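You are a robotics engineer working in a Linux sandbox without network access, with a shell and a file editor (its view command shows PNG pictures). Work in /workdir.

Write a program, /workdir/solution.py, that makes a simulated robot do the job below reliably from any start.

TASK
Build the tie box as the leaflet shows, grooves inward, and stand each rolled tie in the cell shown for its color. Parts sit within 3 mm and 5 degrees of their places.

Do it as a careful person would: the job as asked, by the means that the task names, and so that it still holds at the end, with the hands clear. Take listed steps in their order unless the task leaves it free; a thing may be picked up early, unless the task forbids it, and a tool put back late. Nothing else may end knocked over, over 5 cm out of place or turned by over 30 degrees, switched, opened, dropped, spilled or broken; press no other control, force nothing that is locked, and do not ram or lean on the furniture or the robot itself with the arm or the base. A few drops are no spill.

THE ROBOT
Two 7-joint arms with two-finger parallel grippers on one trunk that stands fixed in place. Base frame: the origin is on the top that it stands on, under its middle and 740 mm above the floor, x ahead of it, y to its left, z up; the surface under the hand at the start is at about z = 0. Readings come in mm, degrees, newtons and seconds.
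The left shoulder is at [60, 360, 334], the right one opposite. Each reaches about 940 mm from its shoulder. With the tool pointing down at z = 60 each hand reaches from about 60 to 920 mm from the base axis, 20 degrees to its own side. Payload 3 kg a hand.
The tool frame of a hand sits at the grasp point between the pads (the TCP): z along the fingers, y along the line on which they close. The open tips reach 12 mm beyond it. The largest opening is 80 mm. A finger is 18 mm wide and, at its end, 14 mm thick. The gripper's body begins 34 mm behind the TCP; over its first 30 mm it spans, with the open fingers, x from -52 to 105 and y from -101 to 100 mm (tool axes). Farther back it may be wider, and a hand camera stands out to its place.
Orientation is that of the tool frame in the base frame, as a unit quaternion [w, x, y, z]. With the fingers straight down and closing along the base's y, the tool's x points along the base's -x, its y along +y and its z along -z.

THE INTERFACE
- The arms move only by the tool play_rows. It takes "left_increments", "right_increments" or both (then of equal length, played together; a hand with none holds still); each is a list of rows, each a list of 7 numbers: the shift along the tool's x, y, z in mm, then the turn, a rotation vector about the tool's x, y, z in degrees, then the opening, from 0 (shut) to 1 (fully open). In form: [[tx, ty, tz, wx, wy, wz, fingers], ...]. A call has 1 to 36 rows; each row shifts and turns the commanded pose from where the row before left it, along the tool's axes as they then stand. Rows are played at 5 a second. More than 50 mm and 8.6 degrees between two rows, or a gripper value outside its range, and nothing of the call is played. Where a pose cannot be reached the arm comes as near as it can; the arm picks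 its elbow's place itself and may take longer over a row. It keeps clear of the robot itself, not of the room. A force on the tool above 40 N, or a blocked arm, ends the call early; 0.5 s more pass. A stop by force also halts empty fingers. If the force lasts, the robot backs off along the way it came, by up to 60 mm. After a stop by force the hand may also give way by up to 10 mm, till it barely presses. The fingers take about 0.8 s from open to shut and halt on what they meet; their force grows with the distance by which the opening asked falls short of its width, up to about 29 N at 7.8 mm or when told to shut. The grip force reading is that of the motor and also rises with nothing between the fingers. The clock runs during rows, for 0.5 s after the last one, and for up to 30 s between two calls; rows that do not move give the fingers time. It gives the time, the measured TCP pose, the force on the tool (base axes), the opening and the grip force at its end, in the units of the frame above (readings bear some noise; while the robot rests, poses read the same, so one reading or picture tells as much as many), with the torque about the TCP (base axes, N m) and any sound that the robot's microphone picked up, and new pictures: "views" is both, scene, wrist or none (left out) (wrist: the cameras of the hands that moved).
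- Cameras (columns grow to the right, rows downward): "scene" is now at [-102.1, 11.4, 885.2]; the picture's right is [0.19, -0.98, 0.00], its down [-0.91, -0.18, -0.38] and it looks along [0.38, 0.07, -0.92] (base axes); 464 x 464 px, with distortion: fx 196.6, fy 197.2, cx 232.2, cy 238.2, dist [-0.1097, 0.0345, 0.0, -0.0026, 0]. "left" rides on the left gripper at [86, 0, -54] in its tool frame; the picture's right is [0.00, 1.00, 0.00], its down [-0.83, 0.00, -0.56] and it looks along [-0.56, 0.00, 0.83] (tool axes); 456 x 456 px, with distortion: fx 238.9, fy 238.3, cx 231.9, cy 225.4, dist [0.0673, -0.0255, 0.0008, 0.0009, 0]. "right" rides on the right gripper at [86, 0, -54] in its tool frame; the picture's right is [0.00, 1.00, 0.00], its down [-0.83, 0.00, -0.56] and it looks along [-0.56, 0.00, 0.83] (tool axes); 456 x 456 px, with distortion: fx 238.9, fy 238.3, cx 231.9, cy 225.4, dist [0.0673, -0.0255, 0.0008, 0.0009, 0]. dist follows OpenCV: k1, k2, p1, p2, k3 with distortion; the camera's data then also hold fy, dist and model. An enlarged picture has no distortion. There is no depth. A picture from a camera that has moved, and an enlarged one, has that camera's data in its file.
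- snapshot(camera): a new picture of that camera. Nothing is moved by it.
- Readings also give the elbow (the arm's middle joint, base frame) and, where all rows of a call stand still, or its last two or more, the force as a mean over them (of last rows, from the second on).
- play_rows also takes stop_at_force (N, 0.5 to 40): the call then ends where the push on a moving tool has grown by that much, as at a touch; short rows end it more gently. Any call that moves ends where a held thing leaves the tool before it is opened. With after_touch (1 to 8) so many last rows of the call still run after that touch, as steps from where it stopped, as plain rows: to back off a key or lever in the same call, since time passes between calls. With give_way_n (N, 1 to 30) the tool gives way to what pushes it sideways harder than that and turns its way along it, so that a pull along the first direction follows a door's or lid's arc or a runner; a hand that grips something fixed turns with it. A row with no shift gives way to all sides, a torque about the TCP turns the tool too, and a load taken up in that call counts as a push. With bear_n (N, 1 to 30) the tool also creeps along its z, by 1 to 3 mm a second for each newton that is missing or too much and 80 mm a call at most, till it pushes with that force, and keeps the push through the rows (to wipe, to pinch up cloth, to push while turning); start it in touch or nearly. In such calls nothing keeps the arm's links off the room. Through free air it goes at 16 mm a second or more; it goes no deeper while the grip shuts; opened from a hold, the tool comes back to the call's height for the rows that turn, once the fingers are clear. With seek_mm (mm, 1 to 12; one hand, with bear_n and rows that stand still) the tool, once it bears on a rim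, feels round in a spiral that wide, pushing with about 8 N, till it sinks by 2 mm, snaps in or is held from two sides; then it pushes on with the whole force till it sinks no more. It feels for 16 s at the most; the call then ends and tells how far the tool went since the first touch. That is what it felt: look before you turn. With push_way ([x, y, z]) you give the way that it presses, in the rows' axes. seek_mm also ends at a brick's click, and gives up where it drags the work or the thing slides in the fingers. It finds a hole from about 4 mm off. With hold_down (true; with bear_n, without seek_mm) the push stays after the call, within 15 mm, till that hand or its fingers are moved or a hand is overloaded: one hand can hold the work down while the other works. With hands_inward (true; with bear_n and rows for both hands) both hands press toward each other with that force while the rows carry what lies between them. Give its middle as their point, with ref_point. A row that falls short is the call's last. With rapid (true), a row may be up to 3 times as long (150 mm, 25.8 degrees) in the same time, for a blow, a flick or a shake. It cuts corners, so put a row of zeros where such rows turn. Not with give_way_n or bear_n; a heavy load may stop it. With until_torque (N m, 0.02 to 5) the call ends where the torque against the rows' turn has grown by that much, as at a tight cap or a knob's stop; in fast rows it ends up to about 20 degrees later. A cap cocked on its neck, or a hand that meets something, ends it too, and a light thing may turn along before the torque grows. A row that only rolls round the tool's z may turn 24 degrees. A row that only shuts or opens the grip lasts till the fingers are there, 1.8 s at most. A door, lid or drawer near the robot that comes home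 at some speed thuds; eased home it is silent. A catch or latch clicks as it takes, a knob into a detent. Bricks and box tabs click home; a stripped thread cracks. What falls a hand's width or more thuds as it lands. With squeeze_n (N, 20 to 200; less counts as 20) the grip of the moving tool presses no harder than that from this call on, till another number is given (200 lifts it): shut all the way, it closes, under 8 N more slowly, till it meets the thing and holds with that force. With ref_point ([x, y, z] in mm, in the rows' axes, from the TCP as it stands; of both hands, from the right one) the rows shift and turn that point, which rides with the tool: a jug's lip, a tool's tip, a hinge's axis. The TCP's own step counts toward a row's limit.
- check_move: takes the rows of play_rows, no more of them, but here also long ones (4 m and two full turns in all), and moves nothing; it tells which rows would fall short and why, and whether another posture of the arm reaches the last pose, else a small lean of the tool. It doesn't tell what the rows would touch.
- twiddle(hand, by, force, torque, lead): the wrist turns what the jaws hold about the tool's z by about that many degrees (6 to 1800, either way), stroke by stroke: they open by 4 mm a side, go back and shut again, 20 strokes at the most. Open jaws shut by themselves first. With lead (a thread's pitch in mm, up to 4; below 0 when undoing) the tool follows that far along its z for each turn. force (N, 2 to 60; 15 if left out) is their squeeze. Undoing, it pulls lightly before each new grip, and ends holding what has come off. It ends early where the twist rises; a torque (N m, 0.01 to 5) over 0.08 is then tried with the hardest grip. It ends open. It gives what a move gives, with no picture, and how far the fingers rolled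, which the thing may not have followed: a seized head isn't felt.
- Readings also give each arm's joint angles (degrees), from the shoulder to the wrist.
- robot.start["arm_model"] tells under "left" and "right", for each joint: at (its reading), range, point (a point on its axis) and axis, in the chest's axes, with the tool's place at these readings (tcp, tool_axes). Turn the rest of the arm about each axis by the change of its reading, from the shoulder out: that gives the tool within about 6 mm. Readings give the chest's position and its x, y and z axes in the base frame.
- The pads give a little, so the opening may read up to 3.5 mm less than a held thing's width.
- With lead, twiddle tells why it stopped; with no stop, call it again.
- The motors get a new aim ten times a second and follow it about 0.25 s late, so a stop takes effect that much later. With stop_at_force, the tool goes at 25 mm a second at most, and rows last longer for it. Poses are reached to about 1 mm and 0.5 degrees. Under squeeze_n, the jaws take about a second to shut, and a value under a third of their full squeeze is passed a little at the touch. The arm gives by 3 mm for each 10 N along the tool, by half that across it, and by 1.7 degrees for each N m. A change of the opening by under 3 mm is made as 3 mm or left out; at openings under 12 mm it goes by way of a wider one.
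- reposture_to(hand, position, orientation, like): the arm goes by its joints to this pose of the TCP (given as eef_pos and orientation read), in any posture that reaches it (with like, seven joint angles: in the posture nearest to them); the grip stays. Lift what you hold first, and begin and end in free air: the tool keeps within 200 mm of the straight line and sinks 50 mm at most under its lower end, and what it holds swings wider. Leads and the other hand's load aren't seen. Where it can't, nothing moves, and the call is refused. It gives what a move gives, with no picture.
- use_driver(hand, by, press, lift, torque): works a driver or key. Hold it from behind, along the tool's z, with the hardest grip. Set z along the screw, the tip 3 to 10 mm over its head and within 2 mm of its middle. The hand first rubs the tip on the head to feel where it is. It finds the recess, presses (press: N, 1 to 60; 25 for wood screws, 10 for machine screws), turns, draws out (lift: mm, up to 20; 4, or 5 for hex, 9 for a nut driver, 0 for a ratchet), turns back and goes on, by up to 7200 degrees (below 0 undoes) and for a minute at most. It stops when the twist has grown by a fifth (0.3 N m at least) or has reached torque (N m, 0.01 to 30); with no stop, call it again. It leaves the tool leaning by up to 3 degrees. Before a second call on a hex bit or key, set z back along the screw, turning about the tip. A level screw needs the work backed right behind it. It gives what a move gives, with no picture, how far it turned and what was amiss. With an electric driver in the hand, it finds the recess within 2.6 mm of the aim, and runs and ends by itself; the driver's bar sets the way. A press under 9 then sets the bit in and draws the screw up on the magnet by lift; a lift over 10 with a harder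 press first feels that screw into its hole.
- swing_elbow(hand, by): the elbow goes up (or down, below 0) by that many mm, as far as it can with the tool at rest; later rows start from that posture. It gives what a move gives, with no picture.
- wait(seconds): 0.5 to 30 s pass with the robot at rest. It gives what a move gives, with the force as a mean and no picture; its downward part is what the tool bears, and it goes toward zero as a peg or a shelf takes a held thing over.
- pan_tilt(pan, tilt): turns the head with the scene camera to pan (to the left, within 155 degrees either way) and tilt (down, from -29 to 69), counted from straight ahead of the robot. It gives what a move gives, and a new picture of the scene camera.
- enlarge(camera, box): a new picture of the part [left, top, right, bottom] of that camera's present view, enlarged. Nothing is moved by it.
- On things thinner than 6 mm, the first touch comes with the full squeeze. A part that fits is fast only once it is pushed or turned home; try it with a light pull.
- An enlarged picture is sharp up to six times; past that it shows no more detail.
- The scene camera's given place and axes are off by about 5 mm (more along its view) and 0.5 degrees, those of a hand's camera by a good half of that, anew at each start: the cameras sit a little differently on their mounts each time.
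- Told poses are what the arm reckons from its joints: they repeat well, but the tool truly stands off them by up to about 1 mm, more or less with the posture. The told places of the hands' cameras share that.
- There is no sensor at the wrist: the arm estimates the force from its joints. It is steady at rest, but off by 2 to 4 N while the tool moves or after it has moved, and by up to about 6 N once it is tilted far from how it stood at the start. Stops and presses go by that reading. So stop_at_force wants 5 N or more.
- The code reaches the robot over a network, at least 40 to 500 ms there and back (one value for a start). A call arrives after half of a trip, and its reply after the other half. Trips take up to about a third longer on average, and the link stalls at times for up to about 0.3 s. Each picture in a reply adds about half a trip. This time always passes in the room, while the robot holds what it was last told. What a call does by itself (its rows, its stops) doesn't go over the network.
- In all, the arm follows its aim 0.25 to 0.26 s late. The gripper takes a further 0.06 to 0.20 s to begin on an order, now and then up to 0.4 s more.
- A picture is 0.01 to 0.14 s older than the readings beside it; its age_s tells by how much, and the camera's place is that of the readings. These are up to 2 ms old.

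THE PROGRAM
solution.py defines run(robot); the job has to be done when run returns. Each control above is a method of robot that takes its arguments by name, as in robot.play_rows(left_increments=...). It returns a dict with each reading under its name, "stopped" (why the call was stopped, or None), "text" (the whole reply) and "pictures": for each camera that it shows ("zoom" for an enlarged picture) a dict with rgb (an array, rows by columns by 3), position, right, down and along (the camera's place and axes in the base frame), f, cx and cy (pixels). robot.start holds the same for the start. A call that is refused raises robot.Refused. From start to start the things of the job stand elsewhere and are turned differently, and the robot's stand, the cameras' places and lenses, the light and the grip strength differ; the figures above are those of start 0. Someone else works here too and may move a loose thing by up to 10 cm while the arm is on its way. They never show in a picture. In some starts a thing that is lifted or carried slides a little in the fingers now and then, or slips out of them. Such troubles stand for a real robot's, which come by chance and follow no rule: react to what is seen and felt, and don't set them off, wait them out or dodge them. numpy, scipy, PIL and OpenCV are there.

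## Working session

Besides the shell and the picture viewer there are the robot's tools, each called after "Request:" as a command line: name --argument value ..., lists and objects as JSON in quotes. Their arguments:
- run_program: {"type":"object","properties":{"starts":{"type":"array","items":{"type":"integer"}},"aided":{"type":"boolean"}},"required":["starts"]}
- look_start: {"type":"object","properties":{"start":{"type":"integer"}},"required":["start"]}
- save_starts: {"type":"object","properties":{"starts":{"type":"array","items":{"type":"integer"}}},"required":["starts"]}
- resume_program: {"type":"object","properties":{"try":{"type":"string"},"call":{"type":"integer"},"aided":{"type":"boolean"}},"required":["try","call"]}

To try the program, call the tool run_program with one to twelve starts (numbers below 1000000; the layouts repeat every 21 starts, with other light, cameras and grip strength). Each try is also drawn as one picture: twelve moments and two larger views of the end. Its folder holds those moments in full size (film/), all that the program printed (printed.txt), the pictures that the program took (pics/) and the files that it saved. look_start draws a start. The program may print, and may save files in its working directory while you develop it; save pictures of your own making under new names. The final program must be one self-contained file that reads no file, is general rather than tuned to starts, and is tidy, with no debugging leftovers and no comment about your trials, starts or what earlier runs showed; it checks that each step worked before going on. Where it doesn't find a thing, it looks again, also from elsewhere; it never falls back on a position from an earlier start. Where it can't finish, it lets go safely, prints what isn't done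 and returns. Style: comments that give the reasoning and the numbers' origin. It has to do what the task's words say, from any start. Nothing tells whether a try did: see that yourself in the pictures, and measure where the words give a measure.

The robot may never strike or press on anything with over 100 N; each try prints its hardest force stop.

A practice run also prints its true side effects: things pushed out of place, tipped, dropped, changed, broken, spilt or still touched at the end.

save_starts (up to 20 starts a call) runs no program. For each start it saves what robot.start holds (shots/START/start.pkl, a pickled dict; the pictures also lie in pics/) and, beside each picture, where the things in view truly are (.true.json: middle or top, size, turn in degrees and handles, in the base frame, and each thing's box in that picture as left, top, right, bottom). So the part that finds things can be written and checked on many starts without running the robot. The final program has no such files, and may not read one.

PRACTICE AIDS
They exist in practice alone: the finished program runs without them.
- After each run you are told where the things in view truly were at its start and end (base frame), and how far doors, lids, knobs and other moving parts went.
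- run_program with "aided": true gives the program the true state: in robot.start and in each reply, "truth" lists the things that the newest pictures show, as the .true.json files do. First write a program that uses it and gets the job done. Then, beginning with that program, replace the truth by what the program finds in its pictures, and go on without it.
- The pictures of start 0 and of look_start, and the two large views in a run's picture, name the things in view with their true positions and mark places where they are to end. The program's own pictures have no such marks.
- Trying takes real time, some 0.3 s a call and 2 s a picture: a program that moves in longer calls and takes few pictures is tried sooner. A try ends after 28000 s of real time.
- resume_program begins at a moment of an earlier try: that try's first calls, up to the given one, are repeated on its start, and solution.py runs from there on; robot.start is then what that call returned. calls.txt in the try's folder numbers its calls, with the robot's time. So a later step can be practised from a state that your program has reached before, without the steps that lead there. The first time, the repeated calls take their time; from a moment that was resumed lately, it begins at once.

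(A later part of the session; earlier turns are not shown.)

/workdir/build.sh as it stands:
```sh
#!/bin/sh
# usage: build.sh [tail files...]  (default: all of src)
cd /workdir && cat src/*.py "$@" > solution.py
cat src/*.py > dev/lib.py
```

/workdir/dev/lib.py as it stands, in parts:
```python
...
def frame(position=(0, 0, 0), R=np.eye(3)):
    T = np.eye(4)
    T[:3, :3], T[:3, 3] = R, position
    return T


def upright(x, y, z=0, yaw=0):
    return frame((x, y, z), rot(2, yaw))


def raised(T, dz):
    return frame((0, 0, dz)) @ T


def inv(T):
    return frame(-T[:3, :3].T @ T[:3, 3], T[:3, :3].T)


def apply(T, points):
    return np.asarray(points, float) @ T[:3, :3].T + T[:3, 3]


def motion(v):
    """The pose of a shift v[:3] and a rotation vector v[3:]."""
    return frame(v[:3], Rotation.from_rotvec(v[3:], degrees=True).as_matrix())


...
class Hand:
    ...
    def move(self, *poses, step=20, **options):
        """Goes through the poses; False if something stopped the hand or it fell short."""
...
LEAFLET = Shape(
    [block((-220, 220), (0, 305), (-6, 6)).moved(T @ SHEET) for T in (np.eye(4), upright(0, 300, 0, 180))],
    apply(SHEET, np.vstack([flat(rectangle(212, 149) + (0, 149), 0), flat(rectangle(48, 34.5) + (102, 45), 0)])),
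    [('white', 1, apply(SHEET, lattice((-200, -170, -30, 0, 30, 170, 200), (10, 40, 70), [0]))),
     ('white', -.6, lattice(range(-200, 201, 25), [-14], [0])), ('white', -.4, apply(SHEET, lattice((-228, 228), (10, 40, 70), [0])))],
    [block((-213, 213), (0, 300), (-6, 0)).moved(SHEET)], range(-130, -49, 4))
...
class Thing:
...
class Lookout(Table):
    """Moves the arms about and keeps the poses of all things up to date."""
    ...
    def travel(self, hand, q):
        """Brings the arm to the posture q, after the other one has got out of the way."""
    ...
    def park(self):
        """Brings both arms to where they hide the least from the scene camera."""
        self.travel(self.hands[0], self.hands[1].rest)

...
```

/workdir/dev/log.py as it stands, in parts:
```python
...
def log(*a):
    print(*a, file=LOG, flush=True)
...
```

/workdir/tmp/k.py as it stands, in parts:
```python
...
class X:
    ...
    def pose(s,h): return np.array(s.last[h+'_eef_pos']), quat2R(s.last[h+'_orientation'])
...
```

```bash
cd /workdir && cat src/h_build.py; cat dev/log.py dev/main.py dev/replay.py
```

```text
# ---------------------------------------------------------------------------------------------- building

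def level(T, z=0):
    return upright(T[0, 3], T[1, 3], z, yaw_of(T))


def rim_of(shape):
    """How far above its place a part's foot meets what it goes into: peg, posts or walls."""
    return 14 if shape is POST else 60 if shape.half[1] == 4.5 else 50


def ends_of(shape):
    return lattice((-shape.half[0], shape.half[0]), [0], [0])


# Offsets to try where a part meets a rim: it has 0.5 mm of play to each side.
SIDEWAYS = 0, 0, .5, -.5, 0, .9, -.9, .3, -.3, 1.3, -1.3, .6, -.6, 1.8, -1.8
AROUND = [(0, 0), *circle(.6, 4), *circle(1, 8), *circle(.5, 8)[1::2]]


class Builder(Lookout):
    def seated(self):
        return [thing for thing in self.things if thing.seat is not None]

    def put_base(self, pose):
        self.base.pose = pose
        for thing in self.seated():
            thing.pose = pose @ thing.seat

    def find_box(self, hand, picture, reach=0):
        """Measures the base with all that is built on it as one piece; tells whether that worked."""
        parts = [self.base] + [thing for thing in self.seated() if not thing.shape.hull[0].radius]
        shape, solids, pose = together(parts, self.base.pose), self.hiders(*parts), self.base.pose
        if reach:
            pose = search(picture, shape, level(pose), (reach, reach, 0, 0, 0, reach / 3), solids)[1]
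        # Height and tilt are left as free as the arm's told pose is unsure.
        pose, share, length = fit([picture], shape, pose, (3, 3, .4, .08, .08, .3), solids, level(pose))
        log('  box %.2f %d' % (share, length), difference(self.base.pose, pose), 'z %.2f tilt %.2f' % (pose[2, 3], tilt_of(pose)))  #D
        if share > .5:
            self.put_base(pose)
        return share > .5

    def find_load(self, hand, picture, reach=0):
        """Measures how the held part lies between the pads, which leave it free to slide and turn in their plane."""
        thing, across = hand.held, np.abs(hand.in_hand[1, :3]).round()
        pose, solids = hand.pose @ hand.in_hand, self.hiders(thing)
        if reach:
            pose = search(picture, thing.shape, pose, np.r_[reach * (1 - across), reach * across], solids)[1]
        pose, share, length = fit([picture], thing.shape, pose, np.r_[np.where(across, .3, 3), np.where(across, 3, .1)], solids,
                                  hand.pose @ self.between_pads(inv(hand.pose) @ pose))
        log('  load %.2f %d' % (share, length), difference(hand.in_hand, inv(hand.pose) @ pose), 'off pads', difference(self.between_pads(inv(hand.pose) @ pose), inv(hand.pose) @ pose))  #D
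        if share > .5:
            hand.in_hand = inv(hand.pose) @ pose
        return share > .5

    @staticmethod
    def between_pads(T):
        """The nearest pose to T, in the tool frame, in which a part lies flat and midway between the pads."""
        across = T[:3, :3] @ T[1, :3].round()
        return frame(T[:3, 3] * (1, 0, 1), Rotation.from_rotvec(np.cross(across, (0, 1, 0))).as_matrix() @ T[:3, :3])

    def inspect(self):
        """Measures each part of the box from above."""
        box = [self.base] + self.seated()
        hand = self.go_and_see(apply(self.base.pose, ring(PEGS, (FLOOR, 72))), 270, box)
        picture = self.shoot(hand, apply(self.base.pose, ring(rectangle(140, 105), (0, 72))))
        if not self.find_box(hand, picture, 6):
            raise Trouble('the box is not where it was')
        for thing in self.seated():
            self.find_seat(thing, [picture])
        self.put_base(level(self.base.pose))

    def find_seat(self, thing, pictures):
        pose, share, length = fit(pictures, thing.shape, thing.pose, (1, 1, .3, .3, .3, 1), self.hiders(thing))
        thing.pose, thing.seat = pose, inv(self.base.pose) @ pose
        log('  seat', thing.name, '%.2f %d' % (share, length), difference(thing.place, thing.seat))  #D
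        return share

    def fitted(self, shape, place):
        """Where a part fits best, given how the parts that it goes into really stand."""
        if shape is POST:    # outward within its play, which leaves the walls more room
            return place @ frame((-.25, -.25, 0))
        if shape.hull[0].radius:
            return place
        ends = apply(place, ends_of(shape) + (0, 0, 50))
        for end in ends:
            holder = min(self.seated(), key=lambda thing: thing.shape.hull[0].moved(thing.place).distance(end))
            end[:] = apply(holder.seat @ inv(holder.place), end)
        return upright(*ends.mean(0)[:2], FLOOR, np.degrees(np.arctan2(*(ends[1] - ends[0])[1::-1])))

    def take(self, thing, move):
        """Picks a part up as planned; False if it turns out to stand so that the plan no longer holds."""
        hand, shape = move.hand, thing.shape
        hand.grip(2 * shape.half[1] + open_by(shape))
        self.travel(hand, move.pick[0])
        before = thing.pose
        if thing in self.racked():
            self.find_rack(self.shoot(hand), 4, 1)
        else:
            self.take_stock(hand, [self.shoot(hand)])
            if thing not in self.things:
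                return False
        picture = self.shoot(hand, thing.corners(12))
        thing.pose, share, length = self.locate(picture, thing, 4, turn=0 if shape.hull[0].radius else 3 if shape is POST else 1)
        log('found', thing.name, '%.2f %d' % (share, length), difference(before, thing.pose))  #D
        source = min(same_poses(shape, thing.pose), key=lambda pose: norm(difference(move.source, pose)[3:]))
        off = difference(move.source, source)
        if norm(off[:3]) > 15 or norm(off[3:]) > 8:
            return False
        grasp = source @ move.grip
        above = frame((move.pick[1] - move.source @ move.grip)[:3, 3]) @ grasp
        hand.move(above)
        if not hand.move(grasp, stop_at_force=8):
            hand.move(above)
            raise Trouble(f'the fingers met something beside the {thing.name}')
        hand.grip(0)
        log('gripped', hand.width, difference(grasp, hand.pose), hand.force)  #D
        if abs(hand.width - 2 * shape.half[1] + 1) > 3:
            hand.grip(2 * shape.half[1] + open_by(shape))
            hand.move(above)
            raise Trouble(f'the fingers did not close on the {thing.name}')
        self.things.remove(thing)
        hand.held, hand.in_hand = thing, self.between_pads(inv(hand.pose) @ source)
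        hand.move(above)
        return True

    def watch(self, hand, reach=0):
        """Measures the held part and the box in one picture, so that errors of the arm and camera cancel."""
        picture = self.shoot(hand)
        for find, what in (self.find_load, hand.held.name), (self.find_box, 'box'):
            if not (find(hand, picture, reach) or find(hand, picture, 8)):
                raise Trouble(f'lost sight of the {what}')

    def offset(self, hand, seat, point):
        """How far a point of the held part is from where it would be at `seat`, in the part's axes."""
        return apply(inv(self.base.pose @ seat) @ hand.pose @ hand.in_hand, point) - point

    def carry(self, hand, seat, **options):
        """Moves the held part to that pose in the base's frame."""
        return hand.move(self.base.pose @ seat @ inv(hand.in_hand), **options)

    def steer(self, hand, seat, point, tolerances):
        """Brings a point of the held part to where it is at `seat`.

        The joints stick and then jump by about 1 mm, so this goes by trial; a part of the error is taken out each time.
        """
        self.carry(hand, seat)
        self.watch(hand)
        for _ in range(10):
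            off = self.offset(hand, seat, point)
            log('  steer', off)  #D
            if (np.abs(off) < tolerances).all():
                return
            hand.move(frame(-.6 * (self.base.pose @ seat)[:3, :3] @ off) @ hand.aim)

    def enter(self, hand, seat, point, tolerances, nudges):
        """Pecks till that point of the held part has gone past the rim on which it would lie at `seat`."""
        for nudge in nudges:
            self.steer(hand, raised(seat @ frame((*nudge, 0)), 2), point, tolerances)
            before = self.offset(hand, seat, point)
            hand.move(raised(hand.aim, -3.2 - before[2]), stop_at_force=8)
            self.watch(hand, 3)
            after = self.offset(hand, seat, point)
            log('PECK', hand.held.name, np.array(point), nudge, before, after, 'IN' if after[2] < -1.5 else 'BLOCKED')  #D
            if after[2] < -1.5:
                return
            hand.move(raised(hand.aim, 4))
        raise Trouble(f'the {hand.held.name} does not go in')

    def lower(self, hand, seat):
        """Pushes the held part home.  Where it catches, it is lifted a little and set aside by a fraction of its play."""
        ends = ends_of(hand.held.shape)
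        nudges, nudge = iter(AROUND), np.eye(4)
        while True:
            height = self.offset(hand, seat, ends)[:, 2].mean()
            goal = height - 12 if height > 14 else -1.5
            self.carry(hand, raised(seat @ nudge, goal), stop_at_force=8)
            self.watch(hand, 3)
            heights = self.offset(hand, seat, ends)[:, 2]
            log('LOWER %.1f' % goal, self.offset(hand, seat, ends).ravel(), hand.force, bool(hand.stopped))  #D
            if heights.max() < 1.8:
                return
            if heights.max() > goal + 2:
                nudge = next(nudges, None)
                if nudge is None:
                    raise Trouble(f'the {hand.held.name} does not go home')
                nudge = frame((*nudge, 0))
                self.carry(hand, raised(seat @ nudge, heights.max() + 2))

    def insert(self, hand, move, place):
        thing, shape = hand.held, hand.held.shape
        self.travel(hand, move.place[0])
        self.watch(hand, 4)
        place = min(same_poses(shape, place), key=lambda pose: norm(difference(move.target, self.base.pose @ pose)[3:]))
        seat = self.fitted(shape, place)
        rim = raised(seat, rim_of(shape))
        if thing.name in BOARDS:
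            # One end at a time: the far one, hidden by the fingers, goes in first with the other 7 mm higher.
            # It is then pushed into its groove, whose post or wall yields, and that leaves the near end room.
            way = -np.sign(hand.in_hand[0, 0])
            far, near = way * shape.half[0] * np.array([[1, 0, 0], [-1, 0, 0]])
            slope = frame(far) @ frame(R=rot(1, way * np.degrees(3.5 / shape.half[0]))) @ frame(-far)
            back = frame(-way * shape.half[1] / 2.8 * np.eye(3)[0])
            self.enter(hand, rim @ back @ slope, far, (.7, .25, .9), [(0, side) for side in SIDEWAYS])
            slope = frame(near) @ frame(R=rot(1, way * np.degrees(2.5 / shape.half[0]))) @ frame(-near)
            self.enter(hand, rim @ frame((1.1 * way, 0, 0)) @ slope, near, (.5, .25, .9), [(0, side) for side in SIDEWAYS])
        elif shape is POST:
            self.enter(hand, rim, np.zeros(3), (.6, .6, .9), [(0, 0)] + [2 * np.array(nudge) for nudge in AROUND])
        else:
            self.steer(hand, raised(rim, 3), np.zeros(3), (1, 1, 2))
        self.lower(hand, seat)
        thing.pose, thing.place, thing.seat = self.base.pose @ seat, place, seat
        self.things.append(thing)
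        hand.held = None
        hand.grip(2 * shape.half[1] + LET_GO)
        hand.move(frame((move.place[1] - move.target @ move.grip)[:3, 3]) @ hand.aim)
        picture = self.shoot(hand)
        self.find_box(hand, picture, 2)
        self.find_seat(thing, [picture])
        self.put_base(level(self.base.pose))

    def fill(self, name, places):
        """Puts parts of that name into the places."""
        while True:
            free = [place for place in places if not any(norm((thing.place - place)[:3, 3]) < 1 and thing.name == name for thing in self.seated())]
            if not free:
                return
            self.search_table()
            parts = [thing for thing in self.named(name) if thing.seat is None]
            moves = [self.plan(thing, [self.base.pose @ place for place in free]) for thing in parts]
            costs = np.minimum([[move.cost for move in row] for row in moves], 1e4)
            i, j = min(zip(*linear_sum_assignment(costs)), key=lambda pair: costs[pair])
            move = moves[i][j]
            if move.hand is None:
                raise Trouble(f'cannot reach a {name} or its place')
            log('=====', name, move.hand.name, round(move.cost), 'lean %.0f' % np.degrees(np.arcsin(move.grip[2, 0])), move.grip[:3, 3], free[j][:2, 3])  #D
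            if self.take(parts[i], move):
                self.insert(move.hand, move, free[j])
                if name in BOARDS or name == 'corner post' and len(free) == 1:
                    self.inspect()

    def build(self):
        self.survey()
        colours = self.read_leaflet()
        for name, places in STEPS + [(colour + ' tie', [cell]) for colour, cell in zip(colours, CELLS)]:
            self.fill(name, places)
        self.park()


import pickle, time, traceback
np.set_printoptions(precision=2, suppress=True, linewidth=220)
LOG = open('log.txt', 'w')
def log(*a):
    print(*a, file=LOG, flush=True)
class Spy:
    def __init__(self, robot):
        self._r, self.start, self.Refused, self.n, self.pic = robot, robot.start, robot.Refused, 0, 0
    def __getattr__(self, name):
        f = getattr(self._r, name)
        def call(**k):
            self.n += 1
            try:
                r = f(**k)
            except self._r.Refused as e:
                log(f'#{self.n} {name} REFUSED', str(e)[:200], np.array(k.get('like', 0))); raise
            if name == 'reposture_to':
                q = np.array(r[k['hand'] + '_joint angles'])
                log(f'#{self.n} t{r["t"]:.0f} rep {k["hand"][0]}', np.array(k['position']).round(), q.round(), 'OFF %.1f' % np.abs(q - k['like']).max() if np.abs(q - k['like']).max() > 2 else '', r['stopped'] or '')
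            elif name == 'play_rows':
                h = 'left' if 'left_increments' in k else 'right'; rows = np.array(k[h + '_increments'])
                log(f'#{self.n} t{r["t"]:.0f} rows {h[0]} {len(rows)}', np.array(r[h + '_eef_pos']), 'F', np.array(r[h + '_wrist_force']), 'w', r[h + '_width'], (r['stopped'] or '')[:70],
                    *[l[:200] for l in r['text'].split('\n') if not l.startswith(('t:', 'left', 'right', 'chest', 'head')) and l.strip()][:3])
            elif name == 'wait':
                pass
            elif name == 'enlarge':
                log(f'#{self.n} pic', k['camera'], k['box'])
            return r
        return call

_shoot=Lookout.shoot
STATES=open('states.pkl','wb')
def _sh(self,hand=None,points=None):
    p=_shoot(self,hand,points)
    pickle.dump(dict(call=self.robot.n,hand=hand and hand.name,pose=p.pose,told=p.told,spheres=p.spheres,screens=[(s.pose,s.half,s.radius,m) for s,m in p.screens],
        things=[(t.name,t.pose,t.place,t.seat) for t in self.things],hands=[(h.pose,h.q,h.width,h.held and h.held.name,h.in_hand) for h in self.hands]),STATES); STATES.flush()
    return p
Lookout.shoot=_sh
_cal=calibrate
def calibrate(camera,pictures,base,*a):
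    r,v=_cal(camera,pictures,base,*a); n=len(v)*6
    log('CAL',camera.name,v[0],'base',base.pose[:3,3],round(yaw_of(base.pose),2),'px',np.median(np.abs(r.fun[:-n])).round(3),len(r.fun),'own',np.abs(v[2:]).max(0))


def run(robot):
    robot=Spy(robot)
    j=Builder(robot)
    try:
        j.build()
    except Exception as e:
        log(traceback.format_exc()); print('FAILED',repr(e))
import sys,glob,pickle,builtins; sys.path.insert(0,'/workdir/dev')
builtins.log=print
from util import *; from truth import *; from draw import *
SH={'corner post':POST,'base':BASE,'rack':RACK,'leaflet':LEAFLET,'spray can':CAN,**BOARDS,**{c+' tie':s for c,s in TIES.items()}}
class R: pass
class Run:
    def __init__(s,run):
        s.dir=f'/workdir/runs/{run}'; s.st={}; f=open(s.dir+'/states.pkl','rb')
        fs=sorted(glob.glob(s.dir+'/pics/*zoom.png'),key=lambda f:int(f.split('/')[-1].split('_')[0]))
        for fn in fs:
            try: d=pickle.load(f)
            except EOFError: break
            d['file']=fn; s.st[d['call']]=d
        s.start=start(0)
    def at(s,call):
        d=s.st[call]; r=R(); r.start=s.start; j=Builder(r); p=Picture(load(d['file'])); p.pose=d['pose']; p.told=d['told']; p.spheres=d['spheres']
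        p.screens=[(Solid(a,b,c),m) for a,b,c,m in d['screens']]
        for n,T,place,seat in d['things']:
            t=Thing(n,SH[n],T); t.place,t.seat=place,seat; j.things.append(t)
            if n in('base','rack','leaflet'): setattr(j,n,t)
        hand=None
        for h,(T,q,w,held,ih) in zip(j.hands,d['hands']):
            h.pose,h.q,h.width,h.in_hand=T,q,w,ih
            if held: h.held=Thing(held,SH[held],T@ih)
            if h.name==d['hand']: hand=h
        return j,hand,p
def show(j,h,p,scale=2):
    ts=[j.base]+j.seated()
    if h and h.held: h.held.pose=h.pose@h.in_hand; ts.append(h.held)
    return draw(p,ts,scale)
```

```bash
cd /workdir && ls runs | tail -12; cat tmp/v.py tmp/feas.py dev/draw.py; grep -nE "=====|found|gripped|PECK|LOWER|seat |load" runs/014_start9/log.txt | cut -c1-190 | sed -n 60,150p
```

```text
009_start18
009_start19
010_start9
011_start9
012_start17
012_start2
012_start9
013_start2
014_start17
014_start2
014_start9
015_start2
import sys; sys.path.insert(0,'dev')
from replay import *
r=Run(sys.argv[1]); cols=int(sys.argv[2]); sc=float(sys.argv[3])
grid([show(*r.at(int(c)),scale=sc) for c in sys.argv[4:]],cols)
import sys,time; sys.path.insert(0,'dev')
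from util import *; from truth import *; from lib import *
L=pickle.load(open('dev/layouts.pkl','rb'))
class R: pass
def world(s):
    r=R(); r.start=start(s); t=Table([Hand(r,n) for n in ('left','right')])
    for n,T in L[s]['things']:
        if n=='rack':
            t.things+=[Thing(m,BOARDS[m],T@U) for m,U in RACKED]
        if n=='can' and T[0,3]<500: continue
        t.things.append(Thing('corner post' if n=='post' else n,dict(leaflet=LEAFLET,can=CAN,base=BASE,rack=RACK,post=POST,**TIES)[n],T))
    t.room=[block((-500,1500),(L[s]['right']-170,-2000),(-100,1500)),block((L[s]['back'],2000),(-2000,2000),(-100,1500))]
    return t
def desc(m):
    if m.hand is None: return '--'
    lean=np.degrees(np.arcsin(m.grip[2,0]))
    return f'{m.hand.name[0]}{m.cost:.0f}'+(f'/{lean:.0f}°' if abs(lean)>1 else '')+(f'@{m.grip[0,3]:.0f}' if abs(m.grip[0,3])>22 else '')
if __name__=='__main__':
  for s in map(int,sys.argv[1:]):
    t=world(s); t0=time.time(); base=[x for x in t.things if x.name=='base'][0]; out=[]
    if s==0: print([h.arm.tool(h.rest)[:3,3] for h in t.hands])
    for name,seats in STEPS+[(c,[T]) for c,T in zip(('green','purple','white','red','blue','yellow'),CELLS)]:
        parts=[x for x in t.things if x.name==name]; tg=[base.pose@T for T in seats]
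        if not parts: continue
        M=[t.plan(p,tg) for p in parts]
        r,c=linear_sum_assignment(np.minimum([[m.cost for m in row] for row in M],1e4))
        out.append(name[:1]+name.split()[-1][:1]+':'+','.join(desc(M[i][j]) for i,j in zip(r,c)))
        for i,j in zip(r,c): parts[i].pose=tg[j]
    print(s,*out,f'{time.time()-t0:.0f}s',flush=True)
from lib import *
def draw(p,things,scale=2,solids=None,labels=None):
    im=cv2.resize(np.clip(p.rgb[...,::-1]*1.3,0,255).astype(np.uint8),None,fx=scale,fy=scale,interpolation=cv2.INTER_CUBIC)
    for i,t in enumerate(things):
        others=[s for o in things if o is not t for s in o.solids] if solids is None else solids
        pts,_=visible_edges(p,t.shape,t.pose,others,3)
        for u,v in (p.pixels(apply(t.pose,pts))+.5)*scale-.5: cv2.circle(im,(int(round(u)),int(round(v))),0 if scale<2 else 1,(255,255,0),-1)
        if len(pts) and labels:
            u,v=p.pixels(t.pose[:3,3])*scale; cv2.putText(im,labels[i],(int(u),int(v)+10),0,.45,(0,255,255),1)
    return im
def grid(ims,cols,out='/workdir/tmp/m.png'):
    h=max(i.shape[0] for i in ims); w=max(i.shape[1] for i in ims)
    ims=[np.pad(i,((0,h-i.shape[0]),(0,w-i.shape[1]),(0,0))) for i in ims]
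    while len(ims)%cols: ims.append(0*ims[0])
    cv2.imwrite(out,np.vstack([np.hstack(ims[i:i+cols]) for i in range(0,len(ims),cols)]))
304:  load 0.71 368 [ 0.42 -0.01  0.81  0.   -0.61 -0.01] off pads [-0.    0.09  0.   -0.01 -0.   -0.1 ]
306:LOWER 39.7 [ 0.12  0.29 39.49  0.11 -0.25 41.7 ] [ 1.4 -0.1  0.4] False
310:  load 0.72 364 [-0.58  0.07 -1.23 -0.01  0.62  0.01] off pads [-0.    0.16  0.   -0.02  0.   -0.08]
312:LOWER 31.2 [ 0.17  0.91 31.14  0.16  0.47 29.25] [ 1.3 -0.2  0.7] False
315:  load 0.82 412 [-0.06 -0.    0.02  0.   -0.06 -0.02] off pads [-0.    0.15  0.   -0.02 -0.   -0.11]
317:LOWER 18.2 [ 0.28  0.75 17.95  0.28  0.41 17.87] [ 0.1  0.3 -1.3] False
320:  load 0.93 396 [ 1.41  0.04  0.32 -0.   -0.8  -0.02] off pads [-0.    0.19  0.   -0.02  0.   -0.13]
322:LOWER 5.9 [1.05 0.68 3.59 1.04 1.01 5.61] [-1.2 -0.2 -0.2] False
325:  load 0.92 404 [ 0.34 -0.02  1.49  0.   -0.64 -0.01] off pads [-0.    0.18  0.   -0.02  0.   -0.14]
327:LOWER -1.5 [ 0.87  0.72 -0.63  0.87  1.07  0.87] [0.8 0.1 2.1] False
332:  seat long wall 0.98 464 [ 0.13 -0.1  -0.05 -0.01 -0.02 -0.57]
336:  seat corner post 0.93 296 [-0.62 -0.74 -0.04  0.01  0.14  0.43]
337:  seat corner post 0.96 472 [ 0.07 -0.04  0.06 -0.02 -0.02  1.28]
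338:  seat corner post 0.94 448 [-0.49 -0.45 -0.03 -0.13  0.03  0.14]
339:  seat corner post 0.95 656 [-0.29 -0.75 -0.04 -0.15 -0.12  0.82]
340:  seat long wall 0.98 664 [-0.15 -0.01  0.02 -0.11 -0.03 -0.33]
341:===== long wall left 79 lean 10 [16.    0.   42.04] [ 0. 73.]
349:found long wall 0.87 848 [-0.49  0.03 -0.   -0.   -0.    0.1 ]
353:gripped 9.0 [ 0.58 -0.08  0.15  0.01  0.22  0.15] [-0.9 -0.6  0.7]
355:#242 reposture_to REFUSED it found no way there; nothing moved [ -7.79  -4.9   14.87 162.45 -94.     1.03 -32.53]
362:  load 0.92 588 [-0.48 -0.05 -0.47  0.01  1.75 -0.12] off pads [ 0.   -0.05  0.    0.01  0.   -0.12]
366:  load 0.89 544 [ 0.05 -0.04 -0.08  0.   -0.01  0.04] off pads [ 0.   -0.08  0.    0.01 -0.   -0.08]
371:  load 0.86 568 [-1.85 -0.04  4.18  0.01  2.09  0.02] off pads [ 0.   -0.12  0.    0.02  0.   -0.06]
373:PECK long wall [-102.   -0.   -0.] (0, 0) [-0.06  0.09  2.81] [-1.99 -0.    4.09] BLOCKED
377:  load 0.88 584 [-0.41  0.    0.52 -0.    0.63 -0.  ] off pads [ 0.   -0.12  0.    0.02 -0.   -0.06]
394:  load 0.86 568 [ 0.34  0.01 -0.43 -0.   -0.5  -0.02] off pads [ 0.   -0.11  0.    0.02 -0.   -0.09]
396:PECK long wall [-102.   -0.   -0.] (0, 0) [0.63 0.07 2.72] [ 0.73 -0.18 -4.95] IN
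399:  load 0.80 528 [-0.35 -0.02  0.51 -0.    0.54  0.03] off pads [ 0.   -0.13  0.    0.02 -0.   -0.05]
404:  load 0.84 548 [ 2.24  0.03 -2.57  0.   -3.34 -0.07] off pads [ 0.   -0.1   0.    0.01 -0.   -0.12]
406:PECK long wall [102.  -0.  -0.] (0, 0) [ 0.2  -0.05  1.66] [ 2.28 -0.15  0.87] BLOCKED
410:  load 0.90 576 [ 0.76  0.01 -0.99  0.   -1.1  -0.01] off pads [ 0.   -0.09  0.    0.01  0.   -0.13]
419:  load 0.87 556 [ 0.1   0.01 -0.   -0.   -0.12 -0.03] off pads [ 0.   -0.08  0.    0.01  0.   -0.16]
421:PECK long wall [102.  -0.  -0.] (0, 0) [-0.35 -0.05  2.24] [-0.19 -0.44 -3.5 ] IN
424:  load 0.90 576 [ 0.04 -0.   -0.07  0.   -0.06  0.  ] off pads [ 0.   -0.08  0.    0.02  0.   -0.16]
426:LOWER 39.3 [ 0.5  -0.41 38.98  0.5  -0.38 39.57] [ 0.5 -0.1  0.3] False
429:  load 0.93 592 [ 0.73 -0.05 -0.64  0.   -0.99  0.08] off pads [ 0.   -0.13  0.    0.02 -0.   -0.08]
431:LOWER 27.3 [ 1.32 -0.62 24.9   1.28 -0.16 29.18] [-0.3 -0.8  0. ] False
434:  load 0.95 592 [-0.5  -0.01  0.6  -0.    0.69 -0.  ] off pads [ 0.   -0.14  0.    0.02 -0.   -0.08]
436:LOWER 15.0 [ 0.04 -0.53 16.85  0.03 -0.37 14.53] [-1.  -1.   0.8] False
439:  load 0.93 520 [ 0.92  0.03  0.34  0.   -0.35  0.02] off pads [ 0.   -0.11  0.    0.02 -0.   -0.06]
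441:LOWER 3.7 [ 1.16 -0.41  3.52  1.16 -0.41  4.61] [-1.9 -1.   0.3] False
444:  load 0.90 516 [ 0.37  0.03  0.19 -0.   -0.24 -0.02] off pads [ 0.   -0.09  0.    0.02  0.   -0.09]
446:LOWER -1.5 [ 1.    0.08 -0.2   0.99  0.01  2.27] [-0.8  0.9  2.3] True
450:  load 0.95 552 [ 0.2  -0.05 -0.49  0.01 -0.54  0.02] off pads [ 0.   -0.14  0.    0.02 -0.   -0.06]
452:LOWER -1.5 [ 0.52 -0.51 -1.08  0.49 -0.42  2.48] [-1.3  1.1  6.1] True
456:  load 0.93 528 [ 0.77  0.03 -0.14 -0.   -0.86 -0.01] off pads [ 0.   -0.12  0.    0.02 -0.   -0.07]
458:LOWER -1.5 [ 1.91 -0.22 -0.82  1.89 -0.07  1.91] [ 0.4 -0.5  1.7] True
462:  load 0.93 532 [ 0.7   0.09  0.97 -0.01 -0.14 -0.03] off pads [ 0.   -0.03  0.    0.01  0.   -0.1 ]
464:LOWER -1.5 [1.19 0.21 2.82 1.19 0.04 2.31] [ 0.2  0.5 -1.3] True
468:  load 0.96 556 [ 0.2  -0.06 -0.79  0.01 -0.75  0.01] off pads [ 0.   -0.1   0.    0.02  0.   -0.09]
470:LOWER -1.5 [ 0.36 -0.25 -0.37  0.34 -0.36  2.18] [-0.7  1.2  2.3] True
474:  load 0.95 552 [-0.02  0.05  0.53 -0.01  0.22 -0.05] off pads [ 0.   -0.05  0.    0.01  0.   -0.14]
476:LOWER -1.5 [ 0.59 -1.05  1.18  0.59 -0.29  2.  ] [ 0.4 -0.3 -0.9] True
480:  load 0.94 540 [ 0.18 -0.    0.05  0.   -0.25  0.01] off pads [ 0.   -0.05  0.    0.01  0.   -0.13]
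482:LOWER -1.5 [ 1.59 -1.21  1.14  1.59 -0.34  1.42] [-1.3  0.5  2.6] True
487:  seat long wall 0.98 676 [ 0.36 -0.44  0.06  0.38  0.07  0.1 ]
491:  seat corner post 0.95 288 [-0.69 -0.69 -0.04 -0.03  0.12  0.46]
492:  seat corner post 0.98 476 [ 0.06 -0.25  0.03 -0.1  -0.06  1.62]
493:  seat corner post 0.91 344 [-0.54 -0.49 -0.04 -0.15  0.01 -1.17]
494:  seat corner post 0.94 504 [-0.31 -0.68 -0.06 -0.13 -0.08  2.14]
495:  seat long wall 0.98 664 [-0.15 -0.11  0.1  -0.17 -0.04 -0.3 ]
496:  seat long wall 0.98 704 [ 0.6  -0.79 -0.01  0.5   0.07 -0.01]
497:===== short wall right 72 lean 20 [19.5   0.   43.05] [108.5   0. ]
506:found short wall 0.99 856 [ 0.2  -0.49  0.   -0.    0.    0.31]
510:gripped 8.4 [ 0.42  0.17 -0.33 -0.26 -0.02  0.03] [ 1.  -1.4  1.6]
516:  load 0.91 612 [ 1.44 -0.38 -0.5   0.03 -1.1   0.12] off pads [-0.   -0.38  0.    0.03 -0.    0.12]
520:  load 0.94 648 [-0.79 -0.03  0.94  0.01  0.25  0.  ] off pads [-0.   -0.41  0.    0.04  0.    0.13]
531:  load 0.94 648 [-0.25 -0.01 -0.06  0.    0.47  0.01] off pads [-0.   -0.42  0.    0.04  0.    0.13]
533:PECK short wall [66.5  0.   0. ] (0, 0) [0.56 0.13 2.  ] [ 0.74  1.74 -3.14] IN
536:  load 0.96 656 [-0.1   0.   -0.21  0.    0.06  0.01] off pads [-0.   -0.42  0.    0.04  0.    0.15]
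553:  load 0.94 648 [ 0.08 -0.01  0.16  0.    0.   -0.01] off pads [-0.   -0.43  0.    0.04  0.    0.14]
555:PECK short wall [-66.5   0.    0. ] (0, 0) [-0.22 -0.09  1.76] [ 0.74  1.23 -2.5 ] IN
558:  load 0.95 640 [-0.53 -0.01 -0.57  0.    0.8  -0.02] off pads [-0.   -0.44  0.    0.04  0.    0.12]
560:LOWER 42.9 [ 0.32  1.45 43.29  0.31  1.38 41.65] [ 1.3 -0.1  1.6] False
563:  load 0.93 632 [-0.34 -0.02 -0.07  0.    0.4  -0.01] off pads [-0.   -0.46  0.    0.04  0.    0.11]
565:LOWER 30.5 [ 0.31  1.72 31.25  0.3   1.49 29.84] [3.9 0.2 0.9] False
568:  load 0.94 644 [-0.61  0.02  0.51 -0.    0.3  -0.03] off pads [-0.   -0.44  0.    0.04 -0.    0.07]
570:LOWER 18.5 [-0.05  1.6  19.62 -0.05  1.24 18.59] [ 1.1 -0.5  0.5] False
573:  load 0.92 564 [ 0.05  0.02  0.43 -0.   -0.46  0.03] off pads [-0.   -0.43  0.    0.04 -0.    0.11]
575:LOWER 7.1 [0.69 1.39 7.38 0.69 1.1  8.72] [ 2.5 -1.   2.2] False
578:  load 0.96 616 [-0.06  0.03  1.15 -0.   -0.54 -0.04] off pads [-0.   -0.4   0.    0.04  0.    0.07]
580:LOWER -1.5 [0.74 1.28 1.7  0.74 1.06 2.2 ] [ 0.6 -2.6  2.6] True
584:  load 0.96 612 [-0.04 -0.01  0.01  0.    0.07  0.  ] off pads [-0.   -0.41  0.    0.04  0.    0.07]
586:LOWER -1.5 [0.22 1.26 1.51 0.21 1.3  2.25] [ 0.9 -2.1  1. ] True
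590:  load 0.96 616 [-0.25  0.    0.12  0.    0.17  0.01] off pads [-0.   -0.41  0.    0.04 -0.    0.08]
592:LOWER -1.5 [0.69 1.26 1.85 0.69 1.16 2.2 ] [ 1.1 -2.5  0.8] True
596:  load 0.98 628 [ 0.32 -0.   -0.23 -0.   -0.21 -0.  ] off pads [-0.   -0.41  0.    0.04  0.    0.07]
598:LOWER -1.5 [0.02 1.   1.71 0.02 1.25 1.78] [ 2.  -1.1 -0.1] True
603:  seat short wall 0.99 412 [ 0.17 -0.31 -0.02 -0.01  0.03  0.08]
607:  seat corner post 0.89 284 [-0.57 -1.03 -0.04  0.02  0.19  2.69]
608:  seat corner post 0.97 452 [-0.11 -0.33  0.05 -0.03 -0.04  1.36]
```

```bash
cd /workdir && cat dev/exp2.py dev/exp3.py | head -50; grep -nE "rep [lr]" runs/014_start9/log.txt | sed -n 38,70p | cut -c1-140; cat dev/util.py | head -30
```

```text
def run(robot):
    j=Lookout(robot); h=j.hands[0]
    j.park()
    for T in (frame((330,200,135),rot(2,-20)@FINGERS_DOWN@rot(1,20)), frame((450,50,135),rot(2,60)@FINGERS_DOWN)):
        q=j.space(h,80).best_postures(T,1)[0][1]; j.travel(h,q); log('q',h.q)
        def show(tag,pic=True):
            if pic: h.shoot()
            log(tag,'err',difference(h.aim,h.pose),'pos',difference(T,h.pose),h.q)
        show('arrive'); h.settle(); show('wait'); h.move(T); show('still'); h.move(T,T,T,T,T); show('still5')
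        for ax,steps in (1,(.2,.4,.6,.8,.6,.4,.2,0)),(5,(.1,.2,.3,.4,.3,.2,.1,0)),(4,(.1,.2,.4,.2,0)),(2,(1,2,3,0)):
            for s in steps:
                h.move(T@motion(np.eye(6)[ax]*s)); show(f'ax{ax} {s}')
        for k in range(2):
            h.move(*[T@motion(np.array([1,1,0,.3,.3,.5])*a) for a in (2,-1.5,1,-.7,.45,-.25,.1,0,0)]); show('dither')
        h.move(raised(T,10)); h.move(T,step=2); show('slow down')
        h.move(raised(T,10)); h.move(T,step=2); show('slow down')
        h.move(raised(T,10)); h.move(T); show('fast down')
        h.move(raised(T,10)); h.move(T); show('fast down')
        robot.wait(seconds=5); show('wait5')


def run(robot):
    j=Lookout(robot); L,R=j.hands
    j.park(); out=[]
    rnd=np.random.default_rng(1)
    j.things=[Thing('leaflet',LEAFLET,upright(470,200,0,-90))]
    shown=0
    for h,starts in (R,[((300,60),(60,360)),((200,0),(60,360)),((330,200),(60,360)),((260,-60),(0,0)),((100,-170),(0,0))]),(L,[((300,-60),(60,-360)),((260,60),(0,0)),((380,300),(60,360))]):
      for a,b in starts:
        for k in range(7):
            z=rnd.uniform(135,170); T=frame((*a,z),rot(2,rnd.uniform(-180,180))@FINGERS_DOWN@rot(1,rnd.choice([0,0,15,30])))
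            o=j.space(h,80).best_postures(T,1)
            if not o or o[0][0]>70: continue
            try: j.travel(h,o[0][1])
            except Trouble as e: log(e); continue
            d=np.r_[np.array(b)-a,0]; d=d/norm(d)
            for i in range(1,30):
                if not h.move(frame(d*12*i)@T): break
            if shown<6: log(h.text[-900:] if shown==0 else [l for l in h.text.split('\n') if 'short' in l]); shown+=1
            out.append((h.name,h.q,j.other(h).q,h.pose,h.text))
            h.move(T,step=40)
    pickle.dump(out,open('probe.pkl','wb'))
175:#142 t213 rep r [ 307. -365.  159.] [107.  52. -95. 155.  36.  82. -49.]  
176:#143 t215 rep r [ 176. -413.  111.] [101.  57. -83. 169.  43.  82. -52.] OFF 2.5 
185:#151 t226 rep r [ 214. -192.  253.] [111.  42. -86. 140.  33. 130. -38.]  
186:#152 t228 rep r [ 229. -128.  193.] [ 93.  24. -56. 133.  31. 109. -21.]  
187:#153 t230 rep r [479. -12. 186.] [ 65.  26. -36. 111.  39.  76. -14.] OFF 3.4 
188:#154 t232 rep r [187.  92. 129.] [ 65.  23.  -5. 123.  43.  74.  28.]  
214:#167 t247 rep r [362.  27. 234.] [ 59.   6. -12. 125.  18.  65.  36.] OFF 3.1 
223:#171 t257 rep r [ 423. -392.  454.] [ -5. -36.  -0. 135.  -0.  80.   0.]  
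224:#173 t260 rep l [285. 394. 116.] [  5. -11.  -6. 168. -18.  52. -11.]  
234:#181 t273 rep l [291. -48. 134.] [ 62.  15.  -9. 131.  33.  56.  34.]  
333:#228 t319 rep l [363.  27. 234.] [ 69.  -1. -27. 133.  15.  64.  34.] OFF 9.2 
343:#232 t326 rep l [514. 197. 207.] [ 32.  -1.  -8. 143. -40.  38.  -0.]  
344:#233 t328 rep l [494. 274. 169.] [ -0.  -2.   6. 152. -94.  11. -34.] OFF 4.0 
345:#234 t330 rep l [301. 348. 114.] [ -37.   -3.   24.  162. -149.  -15.  -68.] OFF 4.6 
356:#243 t342 rep l [342. 305. 119.] [ -29.   -4.   23.  162. -131.   -9.  -56.] OFF 2.5 
357:#244 t343 rep l [376. 268. 127.] [ -23.   -4.   23.  162. -113.   -5.  -44.] OFF 5.7 
358:#245 t345 rep l [399. 238. 135.] [ -8.  -5.  15. 163. -93.   1. -34.]  
359:#246 t348 rep l [396. 170. 143.] [ 17.  -6.  11. 163. -38.  16.   3.] OFF 4.1 
360:#247 t350 rep l [280.  99. 132.] [ 46.  -8.   2. 162.  15.  33.  40.] OFF 3.2 
488:#307 t408 rep l [362.  28. 234.] [ 57.  -1. -14. 133.  16.  64.  34.] OFF 11.0 
499:#311 t417 rep l [478. 307. 352.] [ 12. -18.  -8. 134.   8.  72.  17.]  
500:#312 t419 rep l [359. 569. 454.] [-34. -36.  -1. 135.  -0.  80.   0.]  
501:#314 t424 rep r [526. -58. 306.] [ 14.   4.  20. 117.  -4.  62.  47.]  
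502:#315 t427 rep r [273. 281. 115.] [37. 44. 35. 98. -5. 44. 93.]  
512:#323 t439 rep r [454. 270. 270.] [38. 32. 23. 88. -8. 47. 52.]  
513:#324 t441 rep r [582. 197. 482.] [ 38.  21.  12.  79. -12.  50.  13.]  
514:#325 t444 rep r [408.  56. 133.] [ 56.  23.  -3. 117. -14.  56. -31.]  
604:#367 t485 rep r [298.  88. 234.] [ 61.  10.   4. 118. -10.  71. -20.]  
616:#371 t492 rep r [261. 247. 113.] [ 40.  38.  35. 106. -30.  45. -65.]  
626:#379 t504 rep r [231. 114. 177.] [ 56.  12.  15. 125.  -7.  57. -31.]  
627:#380 t506 rep r [192.  -6. 131.] [ 68.  -4.   1. 160.   0.  24. -26.]  
713:#421 t548 rep r [244.  52. 234.] [ 87.  -6. -15. 141. -28.  53. -59.]  
726:#425 t556 rep r [ 431. -155.  347.] [ 40. -21.  -6. 138. -14.  66. -30.]  
import numpy as np, cv2, json
np.set_printoptions(precision=2, suppress=True, linewidth=160)
def load(path):
    d=json.load(open(path[:-4]+'.json'))
    for k in ['position','right','down','along','dist']:
        if k in d: d[k]=np.array(d[k],float)
    d['rgb']=cv2.imread(path)[...,::-1].copy(); return d
def project(pic, P):
    d = np.atleast_2d(P) - pic['position']
    x = d @ pic['right'] / (d @ pic['along']); y = d @ pic['down'] / (d @ pic['along'])
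    k = pic.get('dist', np.zeros(5)); r2 = x*x+y*y
    g = 1 + k[0]*r2 + k[1]*r2*r2
    return np.c_[pic['cx']+pic['f']*(x*g+2*k[2]*x*y+k[3]*(r2+2*x*x)), pic['cy']+pic.get('fy',pic['f'])*(y*g+k[2]*(r2+2*y*y)+2*k[3]*x*y)]
def ray(pic,uv):
    uv=np.atleast_2d(uv).astype(float)
    K=np.array([[pic['f'],0,pic['cx']],[0,pic.get('fy',pic['f']),pic['cy']],[0,0,1]])
    n=cv2.undistortPoints(uv[:,None],K,pic.get('dist',np.zeros(5)))[:,0]
    return n[:,:1]*pic['right']+n[:,1:]*pic['down']+pic['along']
def onz(pic,uv,z):
    r=ray(pic,uv); return pic['position']+r*((z-pic['position'][2])/r[:,2:])
def rect(pic,c,yaw,hx,hy,res):
    a=np.radians(yaw); ex=np.array([np.cos(a),np.sin(a),0]); ey=np.array([-np.sin(a),np.cos(a),0])
    X,Y=np.meshgrid(np.arange(-hx,hx,res),np.arange(hy,-hy,-res))
    P=np.array(c,float)+X[...,None]*ex+Y[...,None]*ey
    uv=project(pic,P.reshape(-1,3)).reshape(*X.shape,2).astype(np.float32)
    return cv2.remap(pic['rgb'],uv[...,0],uv[...,1],cv2.INTER_CUBIC)
def peaks(prof,res,x0,thr=0.15):
    from scipy.ndimage import gaussian_filter1d
    g=np.linalg.norm(gaussian_filter1d(prof.astype(float),1.5,axis=0,order=1),axis=1)
    out=[]
```

```bash
cd /workdir && cat > dev/exp4.py <<'EOF'


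def run(robot):
    j=Lookout(robot); L,R=j.hands
    for hand in j.hands:
        x, y, z = hand.pose[:3, 3]
        hand.move(raised(hand.pose, 40), frame((min(x, x / 2 + 280), y, max(z, 390)), hand.pose[:3, :3]), step=45)
    j.park(); rnd=np.random.default_rng(1)
    j.things=[Thing('leaflet',LEAFLET,upright(470,200,0,-90))]
    P=np.array([[-130,0,40],[60,0,40.]])
    for h,q in (L,[46,-8,2,162,15,33,40]),(L,[62,15,-9,131,33,56,34]),(R,[56,23,-3,117,-14,56,-31]),(R,[68,-4,1,160,0,24,-26]):
        q=np.array(q,float); j.travel(h,q); T=raised(h.pose,-5); log('posture',h.name,q)
        def err():
            e=apply(inv(h.aim)@h.pose,P)-P
            return np.r_[e[0,0],e[0,1],e[1,1],e[0,2],e[1,2]]
        def dith(G,amps,v): return [G@motion(np.array(v)*a) for a in amps]
        M={'direct':lambda G:h.move(G),
           'updown':lambda G:(h.move(raised(G,10)),h.move(G,step=4)),
           'updown1':lambda G:h.move(raised(G,10),raised(G,6),raised(G,3),raised(G,1.5),G),
           'detour':lambda G:h.move(raised(G@motion(np.array([4,4,0,1.5,0,1.5])),8),raised(G@motion(np.array([4,4,0,1.5,0,1.5])),8),raised(G,6),raised(G,3),G),
           'side':lambda G:h.move(*dith(G,(1,1,.6,.3,0),[0,4,0,0,0,1.5])),
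           'dither':lambda G:h.move(*dith(G,[s*a for a in (2,1.6,1.3,1,.8,.6,.45,.3,.15) for s in (1,1,-1,-1)][:35]+[0],[.7,1,0,.3,.3,.5])),
           }
        for name,f in M.items():
            E=[];D=[]
            for k in range(8):
                G=T@motion(np.r_[rnd.uniform(-1,1,2),0,0,0,rnd.uniform(-.3,.3)])
                f(G); e=err(); E.append(e)
                h.move(raised(G,-5),stop_at_force=8); D.append(err()-e)
                h.move(raised(G,0))
            log('%-8s'%name,'mean',np.mean(E,0),'std',np.std(E,0),' peck mean',np.mean(D,0),'std',np.std(D,0))
        h.move(raised(T,10))
EOF
./build.sh dev/log.py dev/exp4.py
```

```text
(no output)
```

Request:
run_program --starts '[9]'

```text
start 9: the program ran to its end; ended at 966 s after 629 calls; force stops 0; side effects: none; picture: runs/016_start9/film.png
truly, at the start (base frame, mm): tie box base middle [302.0, 27.0, 16.0], turned 5.0 degrees; corner post middle [435.0, -203.0, 30.0], turned 166.0 degrees; corner post middle [348.0, -307.0, 30.0], turned 1.0 degrees; corner post middle [234.0, -122.0, 30.0], turned -108.0 degrees; long wall middle [301.0, 388.0, 33.0], turned -25.0 degrees; long wall middle [286.0, 355.0, 33.0], turned -25.0 degrees; long divider middle [271.0, 322.0, 31.0], turned -25.0 degrees; short wall middle [256.0, 290.0, 33.0], turned -25.0 degrees; short wall middle [241.0, 257.0, 33.0], turned -25.0 degrees; cross divider middle [226.0, 224.0, 31.0], turned -25.0 degrees; cross divider middle [211.0, 191.0, 31.0], turned -25.0 degrees; red silk tie middle [497.0, -274.0, 38.0], turned 8.0 degrees; blue silk tie middle [346.0, -156.0, 38.0], turned 148.0 degrees; yellow silk tie middle [280.0, -338.0, 38.0], turned 2.0 degrees; green silk tie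 middle [479.0, -379.0, 38.0], turned 98.0 degrees; purple silk tie middle [51.0, -164.0, 38.0], turned -15.0 degrees
truly, at the end (base frame, mm): tie box base middle [302.0, 27.0, 16.0], turned 5.0 degrees; corner post middle [176.0, -414.0, 30.0], turned -87.0 degrees; corner post middle [435.0, -203.0, 30.0], turned 166.0 degrees; corner post middle [234.0, -122.0, 30.0], turned -108.0 degrees; long wall middle [301.0, 388.0, 33.0], turned -25.0 degrees; long wall middle [286.0, 355.0, 33.0], turned -25.0 degrees; long divider middle [271.0, 322.0, 31.0], turned -25.0 degrees; short wall middle [256.0, 290.0, 33.0], turned -25.0 degrees; short wall middle [241.0, 257.0, 33.0], turned -25.0 degrees; cross divider middle [226.0, 224.0, 31.0], turned -25.0 degrees; cross divider middle [211.0, 191.0, 31.0], turned -25.0 degrees; red silk tie middle [497.0, -274.0, 38.0], turned 8.0 degrees; purple silk tie middle [51.0, -164.0, 38.0], turned -15.0 degrees; panel holder middle [256.0, 290.0, 11.0], turned -115.0 degrees; leaflet middle [598.0, 64.0, 133.0], turned -90.0 degrees
```

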